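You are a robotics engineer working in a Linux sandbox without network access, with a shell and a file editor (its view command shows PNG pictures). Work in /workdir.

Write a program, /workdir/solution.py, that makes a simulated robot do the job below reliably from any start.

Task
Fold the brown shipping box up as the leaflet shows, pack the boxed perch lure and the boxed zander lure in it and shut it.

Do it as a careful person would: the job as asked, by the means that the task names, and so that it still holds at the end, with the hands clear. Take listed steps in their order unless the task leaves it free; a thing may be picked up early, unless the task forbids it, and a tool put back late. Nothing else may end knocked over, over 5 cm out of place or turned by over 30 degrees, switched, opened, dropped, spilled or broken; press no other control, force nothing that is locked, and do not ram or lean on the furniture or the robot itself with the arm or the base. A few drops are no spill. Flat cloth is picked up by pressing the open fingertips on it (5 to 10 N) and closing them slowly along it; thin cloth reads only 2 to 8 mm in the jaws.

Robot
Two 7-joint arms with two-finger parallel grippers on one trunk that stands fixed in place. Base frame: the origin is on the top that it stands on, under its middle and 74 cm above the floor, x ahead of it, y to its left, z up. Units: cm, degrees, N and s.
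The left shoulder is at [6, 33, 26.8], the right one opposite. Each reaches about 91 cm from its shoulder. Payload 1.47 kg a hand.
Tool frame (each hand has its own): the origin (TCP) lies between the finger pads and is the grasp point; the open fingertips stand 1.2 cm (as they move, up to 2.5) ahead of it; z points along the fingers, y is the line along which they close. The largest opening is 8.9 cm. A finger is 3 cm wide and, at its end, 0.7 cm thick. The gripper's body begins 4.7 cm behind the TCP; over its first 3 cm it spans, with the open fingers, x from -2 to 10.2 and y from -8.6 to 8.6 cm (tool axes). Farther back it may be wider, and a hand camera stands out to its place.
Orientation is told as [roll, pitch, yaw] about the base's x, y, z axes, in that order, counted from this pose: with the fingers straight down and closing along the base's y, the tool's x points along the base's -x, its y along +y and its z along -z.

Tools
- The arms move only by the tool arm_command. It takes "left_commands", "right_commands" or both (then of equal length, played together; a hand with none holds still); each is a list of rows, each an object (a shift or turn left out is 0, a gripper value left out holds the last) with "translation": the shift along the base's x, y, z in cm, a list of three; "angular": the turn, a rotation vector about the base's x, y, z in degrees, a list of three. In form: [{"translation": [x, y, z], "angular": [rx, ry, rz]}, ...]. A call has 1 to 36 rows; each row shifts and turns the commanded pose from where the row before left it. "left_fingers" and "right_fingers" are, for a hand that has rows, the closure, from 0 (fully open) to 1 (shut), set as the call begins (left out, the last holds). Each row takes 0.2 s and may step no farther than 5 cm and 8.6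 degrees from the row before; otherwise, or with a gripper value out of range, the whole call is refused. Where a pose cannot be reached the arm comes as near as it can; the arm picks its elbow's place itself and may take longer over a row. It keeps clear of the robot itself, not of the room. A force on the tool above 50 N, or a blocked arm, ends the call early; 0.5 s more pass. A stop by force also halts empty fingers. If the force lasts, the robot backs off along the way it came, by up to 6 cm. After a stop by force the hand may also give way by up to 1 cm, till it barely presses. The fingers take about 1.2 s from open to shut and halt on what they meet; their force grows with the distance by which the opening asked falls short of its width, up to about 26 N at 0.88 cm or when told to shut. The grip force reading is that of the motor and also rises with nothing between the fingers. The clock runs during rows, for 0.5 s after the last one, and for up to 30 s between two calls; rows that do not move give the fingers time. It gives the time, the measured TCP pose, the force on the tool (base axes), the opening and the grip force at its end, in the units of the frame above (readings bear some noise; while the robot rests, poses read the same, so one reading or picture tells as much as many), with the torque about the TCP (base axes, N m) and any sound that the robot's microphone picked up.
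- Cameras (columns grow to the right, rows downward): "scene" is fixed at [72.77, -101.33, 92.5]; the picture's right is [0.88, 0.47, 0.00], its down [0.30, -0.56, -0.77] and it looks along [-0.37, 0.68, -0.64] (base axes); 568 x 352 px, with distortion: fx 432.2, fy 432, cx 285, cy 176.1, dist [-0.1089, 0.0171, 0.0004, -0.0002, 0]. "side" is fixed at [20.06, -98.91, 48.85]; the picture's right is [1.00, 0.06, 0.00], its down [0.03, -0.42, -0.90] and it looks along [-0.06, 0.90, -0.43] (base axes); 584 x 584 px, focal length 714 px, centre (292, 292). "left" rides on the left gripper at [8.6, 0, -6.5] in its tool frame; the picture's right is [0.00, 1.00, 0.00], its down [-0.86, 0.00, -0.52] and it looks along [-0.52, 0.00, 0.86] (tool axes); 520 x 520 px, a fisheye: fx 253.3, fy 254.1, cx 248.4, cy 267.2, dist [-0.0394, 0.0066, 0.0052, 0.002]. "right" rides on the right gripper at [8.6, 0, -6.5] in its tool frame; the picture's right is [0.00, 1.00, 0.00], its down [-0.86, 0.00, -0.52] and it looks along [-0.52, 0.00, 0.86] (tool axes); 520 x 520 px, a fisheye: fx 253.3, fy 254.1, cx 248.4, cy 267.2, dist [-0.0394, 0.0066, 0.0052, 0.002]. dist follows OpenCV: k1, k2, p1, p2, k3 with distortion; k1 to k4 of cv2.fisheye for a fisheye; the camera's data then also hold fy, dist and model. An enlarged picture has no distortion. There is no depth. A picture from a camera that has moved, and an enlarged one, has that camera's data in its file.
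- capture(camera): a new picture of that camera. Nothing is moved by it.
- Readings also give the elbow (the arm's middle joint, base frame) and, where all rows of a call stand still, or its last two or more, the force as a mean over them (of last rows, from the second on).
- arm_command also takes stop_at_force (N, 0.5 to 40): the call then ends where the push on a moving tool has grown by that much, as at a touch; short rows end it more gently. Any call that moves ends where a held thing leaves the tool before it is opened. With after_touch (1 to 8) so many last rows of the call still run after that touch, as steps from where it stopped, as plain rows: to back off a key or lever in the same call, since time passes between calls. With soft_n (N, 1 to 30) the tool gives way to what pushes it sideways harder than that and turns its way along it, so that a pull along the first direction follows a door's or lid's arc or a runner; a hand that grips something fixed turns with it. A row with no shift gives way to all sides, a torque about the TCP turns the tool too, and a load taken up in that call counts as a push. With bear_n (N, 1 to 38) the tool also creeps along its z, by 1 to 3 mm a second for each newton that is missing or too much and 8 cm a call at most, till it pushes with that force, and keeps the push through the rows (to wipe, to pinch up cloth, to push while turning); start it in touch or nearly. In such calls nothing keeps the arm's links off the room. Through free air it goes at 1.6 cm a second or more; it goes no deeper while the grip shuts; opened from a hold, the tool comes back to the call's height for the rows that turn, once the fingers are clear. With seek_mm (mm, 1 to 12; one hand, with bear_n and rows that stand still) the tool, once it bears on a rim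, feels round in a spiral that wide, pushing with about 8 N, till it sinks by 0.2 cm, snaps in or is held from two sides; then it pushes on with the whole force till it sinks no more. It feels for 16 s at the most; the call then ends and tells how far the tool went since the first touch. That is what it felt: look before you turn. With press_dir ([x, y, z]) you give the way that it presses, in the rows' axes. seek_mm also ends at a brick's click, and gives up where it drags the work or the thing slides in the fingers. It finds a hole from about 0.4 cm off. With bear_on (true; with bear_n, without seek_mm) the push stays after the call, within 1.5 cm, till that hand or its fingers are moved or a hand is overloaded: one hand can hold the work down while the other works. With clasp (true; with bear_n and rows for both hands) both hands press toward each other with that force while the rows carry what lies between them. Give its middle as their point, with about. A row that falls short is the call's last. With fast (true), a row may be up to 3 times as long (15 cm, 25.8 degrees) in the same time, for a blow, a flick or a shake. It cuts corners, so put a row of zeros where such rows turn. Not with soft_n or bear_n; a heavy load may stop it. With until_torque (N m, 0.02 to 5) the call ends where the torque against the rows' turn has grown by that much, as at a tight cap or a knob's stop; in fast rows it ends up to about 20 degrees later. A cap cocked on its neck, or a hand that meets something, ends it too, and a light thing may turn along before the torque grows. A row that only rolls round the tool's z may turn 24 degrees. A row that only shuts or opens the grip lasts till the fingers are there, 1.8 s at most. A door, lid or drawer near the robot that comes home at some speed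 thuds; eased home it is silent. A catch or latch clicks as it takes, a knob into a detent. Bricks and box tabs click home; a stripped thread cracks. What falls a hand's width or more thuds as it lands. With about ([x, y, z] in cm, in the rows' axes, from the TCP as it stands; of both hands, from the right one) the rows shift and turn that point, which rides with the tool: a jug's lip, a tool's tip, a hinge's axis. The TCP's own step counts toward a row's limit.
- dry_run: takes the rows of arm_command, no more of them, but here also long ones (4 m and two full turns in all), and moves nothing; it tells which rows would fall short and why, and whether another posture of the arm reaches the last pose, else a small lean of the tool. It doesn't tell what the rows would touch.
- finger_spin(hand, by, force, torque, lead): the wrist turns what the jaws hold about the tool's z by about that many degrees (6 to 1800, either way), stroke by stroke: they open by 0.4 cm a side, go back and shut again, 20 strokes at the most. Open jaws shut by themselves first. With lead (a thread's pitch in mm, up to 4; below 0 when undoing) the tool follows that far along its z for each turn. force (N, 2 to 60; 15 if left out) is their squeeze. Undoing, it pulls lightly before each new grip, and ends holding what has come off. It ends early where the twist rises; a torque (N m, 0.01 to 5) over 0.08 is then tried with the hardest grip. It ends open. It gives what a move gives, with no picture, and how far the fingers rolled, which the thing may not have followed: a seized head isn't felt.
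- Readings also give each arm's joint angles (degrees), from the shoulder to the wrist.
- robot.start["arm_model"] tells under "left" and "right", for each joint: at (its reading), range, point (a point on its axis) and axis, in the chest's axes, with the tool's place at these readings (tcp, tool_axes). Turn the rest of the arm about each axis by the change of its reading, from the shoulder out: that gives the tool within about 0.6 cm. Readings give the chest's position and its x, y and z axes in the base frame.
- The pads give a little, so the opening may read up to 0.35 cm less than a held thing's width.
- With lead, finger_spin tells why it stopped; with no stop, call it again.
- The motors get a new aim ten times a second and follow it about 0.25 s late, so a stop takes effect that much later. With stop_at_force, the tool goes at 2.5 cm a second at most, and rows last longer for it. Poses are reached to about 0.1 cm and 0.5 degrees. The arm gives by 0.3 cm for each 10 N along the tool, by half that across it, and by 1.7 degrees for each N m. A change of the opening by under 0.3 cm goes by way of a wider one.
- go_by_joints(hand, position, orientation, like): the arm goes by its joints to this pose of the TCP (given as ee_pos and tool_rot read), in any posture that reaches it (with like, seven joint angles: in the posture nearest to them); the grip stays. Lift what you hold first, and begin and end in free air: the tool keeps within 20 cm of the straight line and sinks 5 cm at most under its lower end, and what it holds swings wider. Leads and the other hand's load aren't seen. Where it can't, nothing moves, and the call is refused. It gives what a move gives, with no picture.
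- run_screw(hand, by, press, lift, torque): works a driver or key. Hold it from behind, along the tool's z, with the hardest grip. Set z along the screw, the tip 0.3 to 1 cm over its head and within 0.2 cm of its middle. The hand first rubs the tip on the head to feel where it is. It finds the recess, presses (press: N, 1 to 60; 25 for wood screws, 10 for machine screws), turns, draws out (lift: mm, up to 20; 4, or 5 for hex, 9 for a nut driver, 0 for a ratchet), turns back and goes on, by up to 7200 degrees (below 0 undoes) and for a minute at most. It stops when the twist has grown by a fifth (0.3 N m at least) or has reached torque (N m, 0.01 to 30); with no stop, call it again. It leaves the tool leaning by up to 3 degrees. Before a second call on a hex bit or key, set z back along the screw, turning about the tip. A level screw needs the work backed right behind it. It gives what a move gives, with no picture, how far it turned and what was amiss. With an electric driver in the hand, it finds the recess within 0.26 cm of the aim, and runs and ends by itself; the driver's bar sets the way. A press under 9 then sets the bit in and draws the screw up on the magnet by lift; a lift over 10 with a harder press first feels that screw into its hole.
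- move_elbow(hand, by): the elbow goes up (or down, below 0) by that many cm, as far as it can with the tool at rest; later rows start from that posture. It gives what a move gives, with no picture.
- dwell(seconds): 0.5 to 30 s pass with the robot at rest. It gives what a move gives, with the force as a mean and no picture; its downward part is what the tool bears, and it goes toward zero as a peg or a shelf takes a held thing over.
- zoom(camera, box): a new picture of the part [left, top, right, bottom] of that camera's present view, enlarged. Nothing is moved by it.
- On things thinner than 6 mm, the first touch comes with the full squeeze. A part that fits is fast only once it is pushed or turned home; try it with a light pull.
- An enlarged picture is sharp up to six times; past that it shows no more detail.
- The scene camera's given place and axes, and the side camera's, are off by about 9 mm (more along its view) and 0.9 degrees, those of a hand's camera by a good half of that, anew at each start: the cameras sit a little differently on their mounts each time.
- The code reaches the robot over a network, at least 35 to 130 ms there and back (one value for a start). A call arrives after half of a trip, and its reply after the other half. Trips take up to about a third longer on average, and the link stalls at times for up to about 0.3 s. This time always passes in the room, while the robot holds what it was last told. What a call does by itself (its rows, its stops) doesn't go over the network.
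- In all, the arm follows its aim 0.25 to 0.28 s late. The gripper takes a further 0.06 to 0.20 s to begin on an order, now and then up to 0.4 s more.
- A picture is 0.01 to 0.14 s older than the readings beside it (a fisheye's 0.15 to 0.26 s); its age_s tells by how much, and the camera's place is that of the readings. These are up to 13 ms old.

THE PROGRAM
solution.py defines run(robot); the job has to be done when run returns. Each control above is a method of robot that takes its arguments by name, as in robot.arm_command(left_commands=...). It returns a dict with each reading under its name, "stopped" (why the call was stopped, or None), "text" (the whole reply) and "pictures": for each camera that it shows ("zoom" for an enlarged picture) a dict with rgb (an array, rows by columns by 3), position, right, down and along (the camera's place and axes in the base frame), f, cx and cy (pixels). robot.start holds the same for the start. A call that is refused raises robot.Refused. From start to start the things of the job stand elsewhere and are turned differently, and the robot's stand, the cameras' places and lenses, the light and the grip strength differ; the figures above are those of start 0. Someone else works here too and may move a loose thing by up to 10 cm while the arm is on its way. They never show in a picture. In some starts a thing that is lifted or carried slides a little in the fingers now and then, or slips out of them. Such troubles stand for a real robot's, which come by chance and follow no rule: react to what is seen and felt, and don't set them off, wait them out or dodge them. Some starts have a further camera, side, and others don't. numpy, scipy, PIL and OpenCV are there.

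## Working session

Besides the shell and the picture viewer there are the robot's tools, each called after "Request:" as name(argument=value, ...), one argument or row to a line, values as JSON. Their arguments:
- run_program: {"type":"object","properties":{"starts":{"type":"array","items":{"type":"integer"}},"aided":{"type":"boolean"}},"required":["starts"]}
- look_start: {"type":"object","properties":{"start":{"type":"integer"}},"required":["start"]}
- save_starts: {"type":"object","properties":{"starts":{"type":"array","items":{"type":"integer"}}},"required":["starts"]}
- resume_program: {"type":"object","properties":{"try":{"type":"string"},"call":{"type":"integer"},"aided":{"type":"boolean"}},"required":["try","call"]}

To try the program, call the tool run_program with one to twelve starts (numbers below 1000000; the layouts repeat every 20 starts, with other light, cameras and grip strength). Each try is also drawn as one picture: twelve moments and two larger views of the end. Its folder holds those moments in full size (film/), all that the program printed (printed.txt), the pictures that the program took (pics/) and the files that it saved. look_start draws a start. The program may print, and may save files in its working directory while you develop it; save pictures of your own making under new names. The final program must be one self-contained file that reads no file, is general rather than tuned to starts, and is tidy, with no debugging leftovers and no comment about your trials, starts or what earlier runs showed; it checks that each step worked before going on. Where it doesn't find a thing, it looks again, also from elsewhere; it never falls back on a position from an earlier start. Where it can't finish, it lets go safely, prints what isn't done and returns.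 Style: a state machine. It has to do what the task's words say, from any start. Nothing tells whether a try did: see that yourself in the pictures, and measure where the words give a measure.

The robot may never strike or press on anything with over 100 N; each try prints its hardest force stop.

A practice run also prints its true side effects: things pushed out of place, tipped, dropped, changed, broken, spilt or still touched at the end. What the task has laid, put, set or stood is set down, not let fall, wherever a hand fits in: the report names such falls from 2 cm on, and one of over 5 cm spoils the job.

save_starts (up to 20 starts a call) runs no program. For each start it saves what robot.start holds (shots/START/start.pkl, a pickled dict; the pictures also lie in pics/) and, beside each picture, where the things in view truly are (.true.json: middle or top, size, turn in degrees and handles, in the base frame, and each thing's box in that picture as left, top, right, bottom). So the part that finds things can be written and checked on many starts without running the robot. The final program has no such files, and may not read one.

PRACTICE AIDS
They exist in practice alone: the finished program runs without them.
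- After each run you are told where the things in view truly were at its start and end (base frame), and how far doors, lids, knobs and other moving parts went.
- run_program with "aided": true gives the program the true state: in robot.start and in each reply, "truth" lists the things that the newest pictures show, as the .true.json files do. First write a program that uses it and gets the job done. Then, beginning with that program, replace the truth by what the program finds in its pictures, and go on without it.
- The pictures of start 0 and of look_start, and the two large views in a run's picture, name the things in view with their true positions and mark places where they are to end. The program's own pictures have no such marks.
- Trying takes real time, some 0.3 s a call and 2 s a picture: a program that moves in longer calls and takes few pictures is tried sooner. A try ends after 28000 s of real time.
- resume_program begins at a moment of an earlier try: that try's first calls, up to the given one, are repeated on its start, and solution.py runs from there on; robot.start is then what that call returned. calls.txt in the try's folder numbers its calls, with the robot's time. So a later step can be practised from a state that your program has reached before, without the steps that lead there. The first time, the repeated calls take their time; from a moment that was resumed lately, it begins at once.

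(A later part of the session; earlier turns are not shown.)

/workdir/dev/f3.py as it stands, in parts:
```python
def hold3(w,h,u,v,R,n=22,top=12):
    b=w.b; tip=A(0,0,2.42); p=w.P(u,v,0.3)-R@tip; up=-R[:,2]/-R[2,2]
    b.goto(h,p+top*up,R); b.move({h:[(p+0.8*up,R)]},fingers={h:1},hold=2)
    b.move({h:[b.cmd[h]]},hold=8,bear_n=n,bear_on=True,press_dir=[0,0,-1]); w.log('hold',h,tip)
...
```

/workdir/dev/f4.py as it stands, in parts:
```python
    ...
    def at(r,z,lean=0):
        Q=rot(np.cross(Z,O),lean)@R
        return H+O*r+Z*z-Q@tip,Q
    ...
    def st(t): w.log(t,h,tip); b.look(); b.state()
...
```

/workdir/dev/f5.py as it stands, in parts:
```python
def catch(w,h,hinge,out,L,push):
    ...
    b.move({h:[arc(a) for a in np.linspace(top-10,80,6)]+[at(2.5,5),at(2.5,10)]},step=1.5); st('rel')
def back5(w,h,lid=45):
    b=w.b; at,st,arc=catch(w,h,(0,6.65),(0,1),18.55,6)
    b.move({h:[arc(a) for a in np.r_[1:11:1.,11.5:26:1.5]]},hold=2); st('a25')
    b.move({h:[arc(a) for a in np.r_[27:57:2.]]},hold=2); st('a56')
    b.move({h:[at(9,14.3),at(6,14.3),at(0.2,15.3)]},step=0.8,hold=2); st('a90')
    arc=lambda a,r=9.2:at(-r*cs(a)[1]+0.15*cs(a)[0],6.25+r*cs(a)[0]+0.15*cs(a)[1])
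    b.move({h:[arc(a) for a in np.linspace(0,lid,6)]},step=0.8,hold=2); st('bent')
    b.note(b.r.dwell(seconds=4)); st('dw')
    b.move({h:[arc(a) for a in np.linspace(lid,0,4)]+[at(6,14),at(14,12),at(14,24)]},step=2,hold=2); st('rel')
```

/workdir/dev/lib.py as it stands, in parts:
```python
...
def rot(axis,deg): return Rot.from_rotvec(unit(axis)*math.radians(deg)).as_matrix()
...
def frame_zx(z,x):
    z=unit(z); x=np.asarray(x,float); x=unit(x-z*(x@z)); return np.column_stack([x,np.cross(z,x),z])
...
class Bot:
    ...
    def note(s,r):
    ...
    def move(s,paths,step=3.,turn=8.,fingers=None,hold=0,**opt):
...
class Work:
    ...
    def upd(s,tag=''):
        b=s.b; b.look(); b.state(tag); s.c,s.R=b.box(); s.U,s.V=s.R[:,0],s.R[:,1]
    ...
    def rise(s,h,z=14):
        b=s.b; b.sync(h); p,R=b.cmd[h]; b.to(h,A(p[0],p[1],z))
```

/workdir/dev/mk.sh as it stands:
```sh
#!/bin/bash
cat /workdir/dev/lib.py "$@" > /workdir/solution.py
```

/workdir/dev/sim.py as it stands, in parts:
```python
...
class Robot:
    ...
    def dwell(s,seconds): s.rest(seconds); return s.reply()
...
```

Request:
resume_program(
  try="028_start15",
  call=260,
  aided=true,
)

```text
start 15: the program ran to its end; ended at 530 s after 41 calls; force stops 0; side effects: lure box roll is still touched; picture: runs/029_start15/film.png
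truly, at the start (base frame, cm): brown shipping box middle [33.1, 11.2, 0.2], turned 95.0 degrees; boxed perch lure middle [35.6, 51.5, 1.9], turned 107.0 degrees; brown shipping box inside top [33.0, 11.2, 0.3], turned 95.0 degrees; boxed zander lure middle [27.4, 48.9, 1.9], turned 107.0 degrees; brown shipping box left front ear middle [43.4, -0.4, 0.2], turned to -0.0 degrees (shut 90.0, open 0.0); order board middle [28.2, 49.1, 0.6], turned 107.0 degrees; brown shipping box wall top middle [46.2, 12.3, 0.2], turned to -0.0 degrees (shut 90.0, open 0.0); brown shipping box front wall middle [42.8, 12.0, 0.2], turned to -0.0 degrees (shut 90.0, open 0.0); brown shipping box inner wall middle [49.5, 12.6, 0.2], turned to -0.0 degrees (shut 90.0, open 0.0); brown shipping box left side middle [34.2, -1.2, 0.2], turned to -0.0 degrees (shut 90.0, open 0.0); brown shipping box right front ear middle [41.3, 24.4, 0.2], turned to -0.0 degrees (shut 90.0, open 0.0); boxed roach lure middle [19.2, 46.3, 1.9], turned 107.0 degrees; brown shipping box right side middle [32.1, 23.6, 0.2], turned to -0.0 degrees (shut 90.0, open 0.0); brown shipping box left back ear middle [25.0, -2.0, 0.2], turned to 0.0 degrees (shut 90.0, open 0.0); brown shipping box back wall middle [23.4, 10.3, 0.2], turned to -0.0 degrees (shut 90.0, open 0.0); brown shipping box right back ear middle [22.8, 22.8, 0.2], turned to 0.0 degrees (shut 90.0, open 0.0)
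truly, at the end (base frame, cm): brown shipping box middle [19.7, 0.4, 0.2], turned -90.0 degrees; boxed perch lure middle [35.6, 51.5, 1.9], turned 107.0 degrees; brown shipping box inside top [19.8, 0.4, 0.3], turned -90.0 degrees; boxed zander lure middle [27.4, 48.9, 1.9], turned 107.0 degrees; brown shipping box inner wall middle [13.7, 0.4, 3.2], turned to 85.0 degrees (shut 90.0, open 0.0); brown shipping box front wall middle [13.0, 0.4, 3.2], turned to 90.3 degrees (shut 90.0, open 0.0); brown shipping box wall top middle [13.4, 0.4, 6.2], turned to 94.3 degrees (shut 90.0, open 0.0); brown shipping box right front ear middle [13.4, -6.1, 3.2], turned to 89.8 degrees (shut 90.0, open 0.0); brown shipping box left side middle [19.7, 9.8, 3.2], turned to 89.8 degrees (shut 90.0, open 0.0); brown shipping box right side middle [19.7, -9.0, 3.2], turned to 89.8 degrees (shut 90.0, open 0.0); brown shipping box left back ear middle [26.2, 6.9, 3.2], turned to 86.1 degrees (shut 90.0, open 0.0); brown shipping box right back ear middle [26.1, -6.0, 3.2], turned to 87.7 degrees (shut 90.0, open 0.0); brown shipping box back wall middle [29.4, 0.4, 0.6], turned to 9.2 degrees (shut 90.0, open 0.0); brown shipping box lid flap middle [44.4, 0.5, 5.3], turned to 86.7 degrees (shut 90.0, open 0.0); brown shipping box lid middle [38.5, 0.5, 1.9], turned to -2.0 degrees (shut 90.0, open 0.0); brown shipping box left lid wing middle [38.5, 9.3, 4.2], turned to 92.6 degrees (shut 90.0, open 0.0)
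truly, parts that move: brown shipping box left front ear turns from 90 (shut) to 0 (open) degrees: -0 at the start, -0 to 90 on the way, 90 at the end; brown shipping box wall top turns from 90 (shut) to 0 (open) degrees: -0 at the start, -0 to 94.5 on the way, 94.3 at the end; brown shipping box front wall turns from 90 (shut) to 0 (open) degrees: -0 at the start, -0 to 90.4 on the way, 90.3 at the end; brown shipping box inner wall turns from 90 (shut) to 0 (open) degrees: -0 at the start, -0 to 95 on the way, 85 at the end; brown shipping box left side turns from 90 (shut) to 0 (open) degrees: -0 at the start, -0 to 89.9 on the way, 89.8 at the end; brown shipping box right front ear turns from 90 (shut) to 0 (open) degrees: -0 at the start, -0 to 89.8 on the way, 89.8 at the end; brown shipping box right side turns from 90 (shut) to 0 (open) degrees: -0 at the start, -0 to 89.9 on the way, 89.8 at the end; brown shipping box left back ear turns from 90 (shut) to 0 (open) degrees: 0 at the start, 0 to 86.1 on the way, 86.1 at the end
.4 29.5] 
  [9] edge l [-2.06 30.45 -0.84] F [ 1.1 11.6 -0.3] o 0.01 | other F [ 8.8 -6.3 29.4] 
  [10] edge l [-2.05 30.46 -0.84] F [ 3.1 15.1 -0.5] o 0.01 | other F [ 9.  -5.  29.1] 
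  [11] a24 l [-2.33 30.13  1.28] F [-2.3 11.1  0.3] o 0.01 | other F [ 8.6 -5.9 29.1] 
     box [19.7, 0.0, 0.2] -90.0 0 fw=90 iw=94 lbe=86 llw=93 ls=90 lf=14 rbe=88 rlw=93 rs=90 wt=85
  [13] a56 l [-2.35 28.88  3.69] F [-3.7 10.8  5.5] o 0.01 | other F [ 8.4 -5.2 28.6] 
     box [19.7, 0.0, 0.2] -90.0 0 fw=90 iw=94 lbe=86 llw=93 ls=90 lf=44 rbe=88 rlw=93 rs=90 wt=85
  [16] top l [-1.99 21.88  2.14] F [0.5 1.5 1.3] o 0.01 | other F [ 7.9 -5.3 28.1] 
     box [19.7, 0.0, 0.2] -90.0 0 fw=90 iw=94 lbe=86 llw=93 ls=90 lf=150 rbe=88 rlw=93 rs=90 wt=85
  [18] rel l [-2.12 27.57  9.94] F [0.2 0.1 0. ] o 0.01 | other F [ 7.7 -6.4 28.7] 
     box [19.7, 0.0, 0.2] -90.0 0 fw=90 iw=94 lbe=86 llw=93 ls=90 lf=87 rbe=88 rlw=93 rs=90 wt=85
    flap box [19.7, 0.0, 0.2] -90.0 0 fw=90 iw=94 lbe=86 llw=93 ls=90 lf=87 rbe=88 rlw=93 rs=90 wt=85
  [25] hold r [-0.63 -2.21  1.26] F [ 5.5 -1.7 26.2] o 0.01 | other F [-0.5 -0.2 -0.2] 
  [28] down l [ 0.02 25.99 -0.01] F [ 0.   0.4 -0.2] o 0.01 | other F [ 2.2 -0.5 21.1] STOP
  [29] edge l [-0.08 25.17  0.02] F [-1.   4.7  0.8] o 0.01 | other F [ 5.4 -2.2 24. ] 
  [30] a25 l [ 0.   23.45  7.73] F [0.4 2.8 0.1] o 0.01 | other F [-1.8 -1.2  7.1] 
     box [19.7, 0.4, 0.3] -90.0 1 fw=90 iw=85 lbe=86 lfe=90 llw=93 ls=90 lid=12 lf=89 rbe=88 rlw=93 rs=90 wt=94
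  [32] a56 l [ 0.04 17.22 15.08] F [-0.4  0.6  0. ] o 0.01 | other F [ 9.  -0.7 28.5] 
     box [19.7, 0.4, 0.2] -90.0 0 bw=8 fw=90 iw=85 lbe=86 lfe=90 llw=93 ls=90 lid=-2 lf=87 rbe=88 rlw=93 rs=90 wt=94
  [34] a90 l [-0.03  6.82 15.12] F [-0.9 -0.4 -0.5] o 0.01 | other F [ 4.6 -0.7 21. ] 
     box [19.7, 0.4, 0.2] -90.0 0 bw=8 fw=90 iw=85 lbe=86 lfe=90 llw=93 ls=90 lid=-2 lf=87 rbe=88 rlw=93 rs=90 wt=94
  [36] bent l [ 0.06  3.73 14.91] F [0.9 0.4 0.2] o 0.01 | other F [ 1.5 -0.7 17.4] 
     box [19.7, 0.4, 0.2] -90.0 0 bw=9 fw=90 iw=85 lbe=86 lfe=90 llw=93 ls=90 lid=-2 lf=87 rbe=88 rlw=93 rs=90 wt=94
  [38] dw l [ 0.06  3.73 14.91] F [0.2 0.4 1. ] o 0.01 | other F [-2.6  0.9  6.7] 
     box [19.7, 0.4, 0.2] -90.0 0 bw=9 fw=90 iw=85 lbe=86 lfe=90 llw=93 ls=90 lid=-2 lf=87 rbe=88 rlw=93 rs=90 wt=94
  [40] rel l [ 0.   20.81 24.11] F [-0.1  0.4  0.4] o 0.01 | other F [14.9 -2.9 39.9] 
     box [19.7, 0.4, 0.2] -90.0 0 bw=9 fw=90 iw=85 lbe=86 lfe=90 llw=93 ls=90 lid=-2 lf=87 rbe=88 rlw=93 rs=90 wt=94
```

```bash
cd /workdir && cut -c1-190 runs/029_start15/printed.txt | head -16
```

```text
     box [19.7, -0.1, 0.2] -90.0 0 fw=90 iw=94 lbe=86 llw=93 ls=90 rbe=88 rlw=93 rs=90 wt=85
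  [4] hold r [ 0.27 17.02  0.28] F [ 9.4 -7.  30.2] o 0.01 | other F [0.6 0.3 0.3] 
  [7] down l [-1.97 31.05 -0.82] F [-0.1  0.3 -0.5] o 0.01 | other F [ 9.4 -6.7 29.3] 
  [8] edge l [-2.06 30.45 -0.84] F [0.6 6.2 0.9] o 0.01 | other F [10.  -6.4 29.5] 
  [9] edge l [-2.06 30.45 -0.84] F [ 1.1 11.6 -0.3] o 0.01 | other F [ 8.8 -6.3 29.4] 
  [10] edge l [-2.05 30.46 -0.84] F [ 3.1 15.1 -0.5] o 0.01 | other F [ 9.  -5.  29.1] 
  [11] a24 l [-2.33 30.13  1.28] F [-2.3 11.1  0.3] o 0.01 | other F [ 8.6 -5.9 29.1] 
     box [19.7, 0.0, 0.2] -90.0 0 fw=90 iw=94 lbe=86 llw=93 ls=90 lf=14 rbe=88 rlw=93 rs=90 wt=85
  [13] a56 l [-2.35 28.88  3.69] F [-3.7 10.8  5.5] o 0.01 | other F [ 8.4 -5.2 28.6] 
     box [19.7, 0.0, 0.2] -90.0 0 fw=90 iw=94 lbe=86 llw=93 ls=90 lf=44 rbe=88 rlw=93 rs=90 wt=85
  [16] top l [-1.99 21.88  2.14] F [0.5 1.5 1.3] o 0.01 | other F [ 7.9 -5.3 28.1] 
     box [19.7, 0.0, 0.2] -90.0 0 fw=90 iw=94 lbe=86 llw=93 ls=90 lf=150 rbe=88 rlw=93 rs=90 wt=85
  [18] rel l [-2.12 27.57  9.94] F [0.2 0.1 0. ] o 0.01 | other F [ 7.7 -6.4 28.7] 
     box [19.7, 0.0, 0.2] -90.0 0 fw=90 iw=94 lbe=86 llw=93 ls=90 lf=87 rbe=88 rlw=93 rs=90 wt=85
    flap box [19.7, 0.0, 0.2] -90.0 0 fw=90 iw=94 lbe=86 llw=93 ls=90 lf=87 rbe=88 rlw=93 rs=90 wt=85
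  [25] hold r [-0.63 -2.21  1.26] F [ 5.5 -1.7 26.2] o 0.01 | other F [-0.5 -0.2 -0.2] 
```

```bash
cd /workdir
python3 - <<'E'
s=open('/workdir/dev/f5.py').read()
i=s.index('def back5')
s=s[:i]+'''def back5(w,h,lid=45):
    b=w.b; at,st,arc=catch(w,h,(0,6.65),(0,1),18.55,7)
    d=lambda a:-0.5*min(a,45)/45
    b.move({h:[arc(a,d(a)) for a in np.r_[1:11:1.,11.5:26:1.5]]},hold=2); st('a25')
    b.move({h:[arc(a,d(a)) for a in np.r_[27:42:2.]]},hold=2); st('a41')
    b.move({h:[arc(a,d(a)) for a in np.r_[43:60:2.]]},hold=2); st('a59')
    b.move({h:[at(8,14.3),at(5,14.3),at(2,14.5)]},step=0.8,hold=2); st('a80')
    b.move({h:[at(-0.3,14.5)]},step=0.8,hold=2); st('a90')
    b.note(b.r.dwell(seconds=4)); st('dw')
    b.move({h:[at(6,14),at(14,12),at(14,24)]},step=2,hold=2); st('rel')
'''
open('/workdir/dev/f5.py','w').write(s)
E
cat > dev/e17.py <<'E'
def run(robot):
    b=Bot(robot); w=Work(b)
    hold3(w,'right',0,-2.5,rot(w.U,10)@frame_zx(-Z,-w.V),n=22)
    back5(w,'left'); w.rise('right',22); w.upd('back')
E
dev/mk.sh dev/f1.py dev/f2.py dev/f3.py dev/f4.py dev/f5.py dev/e17.py; sed -n '279,284p' runs/029_start15/calls.txt
```

```text
279 487.2 s capture
280 488.6 s arm_command
281 490.1 s arm_command
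282 490.1 s capture
283 491.6 s go_by_joints
284 493.7 s arm_command
```

Request:
resume_program(
  try="029_start15",
  call=281,
  aided=true,
)

```text
start 15: the program ran to its end; ended at 535 s after 25 calls; force stops 0; side effects: none; picture: runs/030_start15/film.png
truly, at the start (base frame, cm): brown shipping box middle [33.1, 11.2, 0.2], turned 95.0 degrees; boxed perch lure middle [35.6, 51.5, 1.9], turned 107.0 degrees; brown shipping box inside top [33.0, 11.2, 0.3], turned 95.0 degrees; boxed zander lure middle [27.4, 48.9, 1.9], turned 107.0 degrees; brown shipping box left front ear middle [43.4, -0.4, 0.2], turned to -0.0 degrees (shut 90.0, open 0.0); order board middle [28.2, 49.1, 0.6], turned 107.0 degrees; brown shipping box wall top middle [46.2, 12.3, 0.2], turned to -0.0 degrees (shut 90.0, open 0.0); brown shipping box front wall middle [42.8, 12.0, 0.2], turned to -0.0 degrees (shut 90.0, open 0.0); brown shipping box inner wall middle [49.5, 12.6, 0.2], turned to -0.0 degrees (shut 90.0, open 0.0); brown shipping box left side middle [34.2, -1.2, 0.2], turned to -0.0 degrees (shut 90.0, open 0.0); brown shipping box right front ear middle [41.3, 24.4, 0.2], turned to -0.0 degrees (shut 90.0, open 0.0); boxed roach lure middle [19.2, 46.3, 1.9], turned 107.0 degrees; brown shipping box right side middle [32.1, 23.6, 0.2], turned to -0.0 degrees (shut 90.0, open 0.0); brown shipping box left back ear middle [25.0, -2.0, 0.2], turned to 0.0 degrees (shut 90.0, open 0.0); brown shipping box back wall middle [23.4, 10.3, 0.2], turned to -0.0 degrees (shut 90.0, open 0.0); brown shipping box right back ear middle [22.8, 22.8, 0.2], turned to 0.0 degrees (shut 90.0, open 0.0)
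truly, at the end (base frame, cm): brown shipping box middle [19.7, 0.2, 0.2], turned -90.0 degrees; boxed perch lure middle [35.6, 51.5, 1.9], turned 107.0 degrees; brown shipping box inside top [19.8, 0.2, 0.3], turned -90.0 degrees; boxed zander lure middle [27.4, 48.9, 1.9], turned 107.0 degrees; brown shipping box lid flap middle [37.2, 0.1, 13.0], turned to 87.4 degrees (shut 90.0, open 0.0); brown shipping box wall top middle [13.3, 0.2, 6.3], turned to 85.2 degrees (shut 90.0, open 0.0); brown shipping box inner wall middle [13.7, 0.2, 3.3], turned to 94.1 degrees (shut 90.0, open 0.0); brown shipping box front wall middle [13.0, 0.2, 3.2], turned to 89.6 degrees (shut 90.0, open 0.0); brown shipping box right side middle [19.6, -9.2, 3.2], turned to 89.7 degrees (shut 90.0, open 0.0); brown shipping box left side middle [19.7, 9.6, 3.2], turned to 89.7 degrees (shut 90.0, open 0.0); brown shipping box lid middle [35.8, 0.1, 6.4], turned to 44.9 degrees (shut 90.0, open 0.0); brown shipping box right back ear middle [26.1, -6.3, 3.2], turned to 87.9 degrees (shut 90.0, open 0.0); brown shipping box left back ear middle [26.2, 6.6, 3.2], turned to 86.1 degrees (shut 90.0, open 0.0); brown shipping box right lid wing middle [34.1, -8.8, 7.9], turned to 92.8 degrees (shut 90.0, open 0.0); brown shipping box left lid wing middle [34.2, 8.9, 7.9], turned to 92.7 degrees (shut 90.0, open 0.0); brown shipping box back wall middle [29.3, 0.1, 0.7], turned to 10.7 degrees (shut 90.0, open 0.0)
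truly, parts that move: brown shipping box left front ear turns from 90 (shut) to 0 (open) degrees: -0 at the start, -0 to -0 on the way, -0 at the end; brown shipping box wall top turns from 90 (shut) to 0 (open) degrees: -0 at the start, -0 to 85.2 on the way, 85.2 at the end; brown shipping box front wall turns from 90 (shut) to 0 (open) degrees: -0 at the start, -0 to 89.6 on the way, 89.6 at the end; brown shipping box inner wall turns from 90 (shut) to 0 (open) degrees: -0 at the start, -0 to 94.1 on the way, 94.1 at the end; brown shipping box left side turns from 90 (shut) to 0 (open) degrees: -0 at the start, -0 to 89.8 on the way, 89.7 at the end; brown shipping box right front ear turns from 90 (shut) to 0 (open) degrees: -0 at the start, -0 to -0 on the way, -0 at the end; brown shipping box right side turns from 90 (shut) to 0 (open) degrees: -0 at the start, -0 to 89.8 on the way, 89.7 at the end; brown shipping box left back ear turns from 90 (shut) to 0 (open) degrees: 0 at the start, 0 to 126.1 on the way, 86.1 at the end
     box [19.7, 0.0, 0.2] -90.0 0 fw=90 iw=94 lbe=86 llw=93 ls=90 lf=87 rbe=88 rlw=93 rs=90 wt=85
  [4] hold r [-0.2  -2.79  0.5 ] F [ 6.8 -1.4 20.7] o 0.01 | other F [0.6 0.3 0.3] 
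  [7] down l [ 0.   25.98  0.  ] F [-0.3  0.1 -0.2] o 0.01 | other F [ 7.5 -0.5 23.9] STOP
  [8] edge l [-0.06 25.17  0.04] F [0.6 3.5 0.8] o 0.01 | other F [ 7.3 -1.4 22.2] 
  [9] edge l [-0.07 25.17  0.04] F [-0.3  6.   0.8] o 0.01 | other F [ 7.1 -1.4 22.2] 
  [10] a25 l [-0.1  23.26  7.62] F [-1.   4.2  0.8] o 0.01 | other F [ 7.5 -1.5 22.8] 
     box [19.7, 0.1, 0.2] -90.0 0 bw=14 fw=90 iw=94 lbe=86 llw=93 ls=90 lid=15 lf=91 rbe=88 rlw=93 rs=90 wt=85
  [12] a41 l [-0.04 20.23 11.63] F [-0.6  0.7  0.1] o 0.01 | other F [ 7.1 -1.  22.4] 
     box [19.7, 0.1, 0.2] -90.0 0 bw=20 fw=90 iw=94 lbe=86 llw=93 ls=90 lid=31 lf=88 rbe=88 rlw=93 rs=90 wt=85
  [14] a59 l [-0.06 15.94 15.18] F [0.  0.8 0.6] o 0.01 | other F [ 6.9 -1.1 22.7] 
     box [19.7, 0.1, 0.2] -90.0 0 bw=35 fw=90 iw=94 lbe=86 llw=93 ls=90 lid=34 lf=88 rbe=88 rlw=93 rs=90 wt=85
  [16] a80 l [-0.05  8.71 14.46] F [-0.9  0.6  0. ] o 0.01 | other F [ 6.2 -2.4 21.6] 
     box [19.7, 0.2, 0.2] -90.0 0 bw=24 fw=90 iw=94 lbe=86 llw=93 ls=90 lid=82 lf=88 rbe=88 rlw=93 rs=90 wt=85
  [18] a90 l [-0.04  6.49 14.55] F [-2.   2.4  3.7] o 0.01 | other F [ 6.8 -1.9 21.5] 
     box [19.7, 0.2, 0.2] -90.0 0 bw=32 fw=90 iw=94 lbe=126 llw=101 ls=90 lid=83 lf=88 rbe=127 rlw=99 rs=90 wt=85
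  [20] dw l [-0.04  6.45 14.5 ] F [-1.8  2.   3.4] o 0.01 | other F [ 5.7 -3.  21.9] 
     box [19.7, 0.2, 0.2] -90.0 0 bw=32 fw=90 iw=94 lbe=126 llw=102 ls=90 lid=84 lf=88 rbe=127 rlw=100 rs=90 wt=85
  [22] rel l [ 0.02 20.63 23.99] F [0.3 0.9 0.4] o 0.01 | other F [ 4.9 -1.  21.3] 
     box [19.7, 0.2, 0.2] -90.0 0 bw=11 fw=90 iw=94 lbe=86 llw=93 ls=90 lid=45 lf=87 rbe=88 rlw=93 rs=90 wt=85
    back box [19.7, 0.2, 0.2] -90.0 0 bw=11 fw=90 iw=94 lbe=86 llw=93 ls=90 lid=45 lf=87 rbe=88 rlw=93 rs=90 wt=85
```

```bash
cd /workdir; ls; ls dev; wc -l dev/*.py
```

```text
dev
pics
runs
shots
solution.py
start0
tmp
e1.py
e10.py
e11.py
e12.py
e13.py
e14.py
e15.py
e16.py
e17.py
e2.py
e3.py
e4.py
e5.py
e6.py
e7.py
e8.py
e9.py
f1.py
f2.py
f3.py
f4.py
f5.py
kin.py
lay.py
lib.py
mk.sh
sim.py
t1.py
t2.py
t3.py
vis0.py
   18 dev/e1.py
    2 dev/e10.py
   15 dev/e11.py
    5 dev/e12.py
   13 dev/e13.py
   10 dev/e14.py
   12 dev/e15.py
   11 dev/e16.py
    4 dev/e17.py
   22 dev/e2.py
   21 dev/e3.py
   24 dev/e4.py
   28 dev/e5.py
   23 dev/e6.py
   16 dev/e7.py
   23 dev/e8.py
   22 dev/e9.py
   38 dev/f1.py
   67 dev/f2.py
   36 dev/f3.py
   30 dev/f4.py
   35 dev/f5.py
   35 dev/kin.py
   28 dev/lay.py
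  143 dev/lib.py
  165 dev/sim.py
    9 dev/t1.py
    8 dev/t2.py
    8 dev/t3.py
   21 dev/vis0.py
  892 total
```

```bash
cd /workdir; cat dev/lib.py
```

```text
import numpy as np, cv2, math, time
from scipy.spatial.transform import Rotation as Rot
np.set_printoptions(precision=2, suppress=True, linewidth=160)
R0=np.diag([-1.,1.,-1.])
def A(*v): return np.array(v,float)
def unit(v): v=np.asarray(v,float); return v/np.linalg.norm(v)
def rot(axis,deg): return Rot.from_rotvec(unit(axis)*math.radians(deg)).as_matrix()
def from_rpy(r): return Rot.from_euler('xyz',r,degrees=True).as_matrix()@R0
def to_rpy(R): return Rot.from_matrix(R@R0).as_euler('xyz',degrees=True)
def rotvec(R): return np.degrees(Rot.from_matrix(R).as_rotvec())
def frame_zx(z,x):
    z=unit(z); x=np.asarray(x,float); x=unit(x-z*(x@z)); return np.column_stack([x,np.cross(z,x),z])
X,Y,Z=np.eye(3)
MODEL={'left': {'at': [70.09, 63.26, -118.8, 103.32, 55.51, 108.36, 133.96], 'range': [[-175.0, 175.0], [-116.0, 118.0], [-175.0, 175.0], [-3.0, 181.0], [-175.0, 175.0], [-95.0, 178.0], [-175.0, 175.0]], 'point': [[6.0, 33.0, 0.0], [6.0, 33.0, 0.0], [14.91, 8.4, 13.19], [18.85, 11.03, 15.45], [45.08, 28.97, 30.4], [45.08, 28.97, 30.4], [50.36, 34.43, 20.7]], 'axis': [[0.0, 0.0, -1.0], [0.9402, 0.3405, 0.0], [-0.3041, 0.8397, -0.4499], [-0.5873, 0.2066, 0.7826], [-0.6598, -0.6822, -0.315], [-0.7189, 0.6951, 0.0005], [0.0004, -0.0003, 1.0]], 'slides': [False, False, False, False, False, False, False], 'tcp': [50.35, 34.44, 5.72], 'tool_axes': [[-1.0, 0.0013, 0.0004], [0.0013, 1.0, 0.0003], [-0.0004, 0.0003, -1.0]]}, 'right': {'at': [44.16, -14.93, -6.41, 121.33, -1.73, 73.5, -141.53], 'range': [[-175.0, 175.0], [-116.0, 118.0], [-175.0, 175.0], [-3.0, 181.0], [-175.0, 175.0], [-95.0, 178.0], [-175.0, 175.0]], 'point':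 [[6.0, -33.0, 0.0], [6.0, -33.0, 0.0], [0.59, -38.26, 28.31], [4.61, -35.17, 29.66], [32.2, -13.56, 27.37], [32.2, -13.56, 27.37], [38.15, -8.83, 17.67]], 'axis': [[0.0, 0.0, 1.0], [-0.6966, 0.7174, 0.0], [-0.1848, -0.1794, 0.9663], [-0.6149, 0.7881, 0.0287], [0.7509, 0.5963, -0.2838], [-0.6219, 0.7831, -0.0001], [0.0002, 0.0, -1.0]], 'slides': [False, False, False, False, False, False, False], 'tcp': [38.15, -8.83, 2.69], 'tool_axes': [[-1.0, 0.0003, -0.0002], [0.0003, 1.0, 0.0], [0.0002, 0.0, -1.0]]}}
def skew(a): return np.array([[0,-a[2],a[1]],[a[2],0,-a[0]],[-a[1],a[0],0]])
class Chain:
    def __init__(s,m,chest):
        s.at=A(*m['at']); s.lo,s.hi=np.array(m['range']).T
        s.pt=np.array(m['point'])+chest; s.ax=np.array([unit(a) for a in m['axis']])
        s.tcp=A(*m['tcp'])+chest; s.R=Rot.from_matrix(np.array(m['tool_axes']).T).as_matrix()
        s.K=[skew(a) for a in s.ax]; s.K2=[k@k for k in s.K]
    def fk(s,q):
        q=np.atleast_2d(q); n=len(q); d=np.radians(q-s.at); R=np.tile(np.eye(3),(n,1,1)); t=np.zeros((n,3))
        pts=np.zeros((n,7,3)); axs=np.zeros((n,7,3))
        for j in range(7):
            pts[:,j]=R@s.pt[j]+t; axs[:,j]=R@s.ax[j]
            R=R@(np.eye(3)+np.sin(d[:,j])[:,None,None]*s.K[j]+(1-np.cos(d[:,j]))[:,None,None]*s.K2[j])
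            t=pts[:,j]-R@s.pt[j]
        return R@s.tcp+t,R@s.R,pts,axs
    def ik(s,p,R,q,it=40):
        q=np.array(np.atleast_2d(q),float)
        for i in range(it):
            P,Q,pts,axs=s.fk(q)
            e=np.c_[p-P,20*Rot.from_matrix(R@Q.transpose(0,2,1)).as_rotvec()]
            J=np.concatenate([np.cross(axs,P[:,None]-pts),20*axs],2).transpose(0,2,1)
            Ji=J.transpose(0,2,1)@np.linalg.inv(J@J.transpose(0,2,1)+1.0*np.eye(6))
            dq=(Ji@e[...,None])[...,0]
            if i<it-6:
                g=np.zeros_like(q); g[:,2]=-0.3*np.radians(q[:,2]); g[:,4]=-0.1*np.radians(q[:,4])
                g+=0.01*(np.maximum(s.lo+15-q,0)-np.maximum(q-s.hi+15,0))
                dq+=g-(Ji@(J@g[...,None]))[...,0]
            dq=np.degrees(dq); dq*=np.minimum(1,25/(np.abs(dq).max(1,keepdims=True)+1e-9))
            q=np.clip(q+dq,s.lo+1,s.hi-1)
        return q,np.linalg.norm(e,axis=1)
    def best(s,p,R):
        sg=s.ax[0][2]; d=p-s.pt[0]; a=sg*math.degrees(math.atan2(d[1],d[0]))
        q,e=s.ik(p,R,[[a,-10,0,115,0,75,k] for k in(-130,-45,45,130)])
        c=e*100+np.abs(q[:,2])*.1+np.abs(q[:,4])*.1+np.abs(q[:,6])*.05
        i=np.argmin(c); return q[i],e[i]
class Bot:
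    def __init__(s,robot):
        s.r=robot; s.last=robot.start; s.cmd={}; s.truth={}; s.n=0
        s.note(robot.start)
        for h in('left','right'): s.sync(h)
        m=robot.start.get('arm_model') or MODEL
        s.kin={h:Chain(m[h],A(0,0,26.8)) for h in m}
    def note(s,r):
        if 'left_ee_pos' in r: s.last=r
        s.n+=1
        for l in r['text'].split('\n'):
            if l and not l.startswith(('left_','right_','chest','clock','taken','stops so far')) and not l.startswith('stopped in') and 'allow a turn' not in l and 'out of reach' not in l: print('  TEXT',s.n-1,l)
        t=r.get('truth')
        if t:
            if isinstance(t,dict): t=t.get('things',t)
            for x in t: s.truth[x['name'].replace('brown shipping box ','')]=x
        return r
    def pose(s,h): return A(*s.last[h+'_ee_pos']),from_rpy(s.last[h+'_tool_rot'])
    def force(s,h): return A(*s.last[h+'_force'])
    def sync(s,h): s.cmd[h]=s.pose(h)
    def goto(s,h,p,R,like=None):
        if like is None:
            like,e=s.kin[h].best(p,R)
            if e>0.3: print('  IK poor',h,e,like)
        kw={} if like is None else {'like':[float(x) for x in like]}
        r=s.note(s.r.go_by_joints(hand=h,position=[float(x) for x in p],orientation=[float(x) for x in to_rpy(R)],**kw))
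        s.cmd[h]=(A(*p),R)
        if r['stopped']: print('goto stopped',r['stopped']); s.sync(h)
        return r
    def move(s,paths,step=3.,turn=8.,fingers=None,hold=0,**opt):
        hs=list(paths); n=max(len(paths[h]) for h in hs)
        P={h:[s.cmd[h]]+list(paths[h]) for h in hs}
        for h in hs: P[h]+= [P[h][-1]]*(n+1-len(P[h]))
        rows={h:[] for h in hs}
        for i in range(n):
            d={h:(P[h][i+1][0]-P[h][i][0],rotvec(P[h][i+1][1]@P[h][i][1].T)) for h in hs}
            k=max(1,*[math.ceil(max(np.linalg.norm(t)/step,np.linalg.norm(a)/turn)-1e-6) for t,a in d.values()])
            for h in hs: rows[h]+=[{'translation':(d[h][0]/k).tolist(),'angular':(d[h][1]/k).tolist()}]*k
        for h in hs: rows[h]+=[{'translation':[0,0,0]}]*hold
        N=len(rows[hs[0]])
        for i in range(0,N,36):
            kw={h+'_commands':rows[h][i:i+36] for h in hs}
            if fingers and i==0: kw.update({h+'_fingers':float(v) for h,v in fingers.items()})
            r=s.note(s.r.arm_command(**kw,**opt))
            short=[l for l in r['text'].split('\n') if 'out of reach' in l]
            if short: print('  SHORT',short)
            if r['stopped'] or short:
                for h in hs: s.sync(h)
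                return r
        for h in hs: s.cmd[h]=P[h][-1]
        if 'bear_n' in opt or 'soft_n' in opt:
            for h in hs: s.sync(h)
        return r
    def to(s,h,p,R=None,**kw): return s.move({h:[(A(*p),s.cmd[h][1] if R is None else R)]},**kw)
    def by(s,h,d,**kw): return s.to(h,s.cmd[h][0]+A(*d),**kw)
    def grip(s,h,v,hold=0): return s.move({h:[s.cmd[h]]},fingers={h:v},hold=hold)
    def show(s,tag,hs=('left','right')):
        l=s.last; o=f"[{s.n-1} {l['clock']:.0f}s] {tag}:"
        for h in hs: o+=f" {h[0]} p{A(*l[h+'_ee_pos'])} e{s.pose(h)[0]-s.cmd[h][0]} F{A(*l[h+'_force'])} o{l[h+'_opening']}"
        if l['stopped']: o+=' STOP '+str(l['stopped']).split(': ')[-1][:40]
        for k in l:
            if 'sound' in k or 'hear' in k: o+=f' {k}={l[k]}'
        print(o)
    def look(s,cam='scene'): return s.note(s.r.capture(camera=cam))['pictures'][cam]
    def state(s,tag=''):
        b=s.truth.get('brown shipping box')
        ab=lambda n:''.join(w[0] for w in n.split()) if n not in('lid',) else n
        print('   ',tag,'box',b['centre'],b['yaw'],b['tilt'],' '.join(f"{ab(n)}={t['now']:.0f}" for n,t in sorted(s.truth.items()) if abs(t.get('now',0))>0.6))
    def box(s):
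        b=s.truth['brown shipping box']; return A(b['centre'][0],b['centre'][1],0),rot(Z,b['yaw'])

    def fix(s,h,p,R=None,**kw):
        """go and correct the error that is left"""
        r=s.to(h,p,R,**kw); e=A(*p)-s.pose(h)[0]
        return r
def tip_ahead(o):
    a=math.acos((o/2-0.9)/5.5)-math.atan2(4.2039,3.5465)
    return 3.5465*math.sin(a)+4.2039*math.cos(a)-2.99
def cs(a): return math.cos(math.radians(a)),math.sin(math.radians(a))
OTHER={'left':'right','right':'left'}
class Work:
    def __init__(s,b): s.b=b; s.upd()
    def upd(s,tag=''):
        b=s.b; b.look(); b.state(tag); s.c,s.R=b.box(); s.U,s.V=s.R[:,0],s.R[:,1]
    def P(s,u,v,z): return s.c+s.R@A(u,v,z)
    def D(s,u,v,z): return s.R@A(u,v,z)
    def log(s,tag,h,tip=A(0,0,0)):
        b=s.b; p,R=b.pose(h); print(f'  [{b.n-1}]',tag,h[0],s.R.T@(p+R@tip-s.c),'F',s.R.T@b.force(h),'o',b.last[h+'_opening'],'| other F',s.R.T@b.force(OTHER[h]),'STOP' if b.last['stopped'] else '')
    def hold(s,h,u,v,R,n=18,top=13):
        b=s.b; tip=A(0,0,2.42); p=s.P(u,v,0.3)-R@tip
        b.goto(h,p+top*Z,R); b.move({h:[(p+0.6*Z,R)]},fingers={h:1})
        b.move({h:[b.cmd[h]]},hold=8,bear_n=n,bear_on=True,press_dir=[0,0,-1]); s.log('hold',h,tip)
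    def rise(s,h,z=14):
        b=s.b; b.sync(h); p,R=b.cmd[h]; b.to(h,A(p[0],p[1],z))
```

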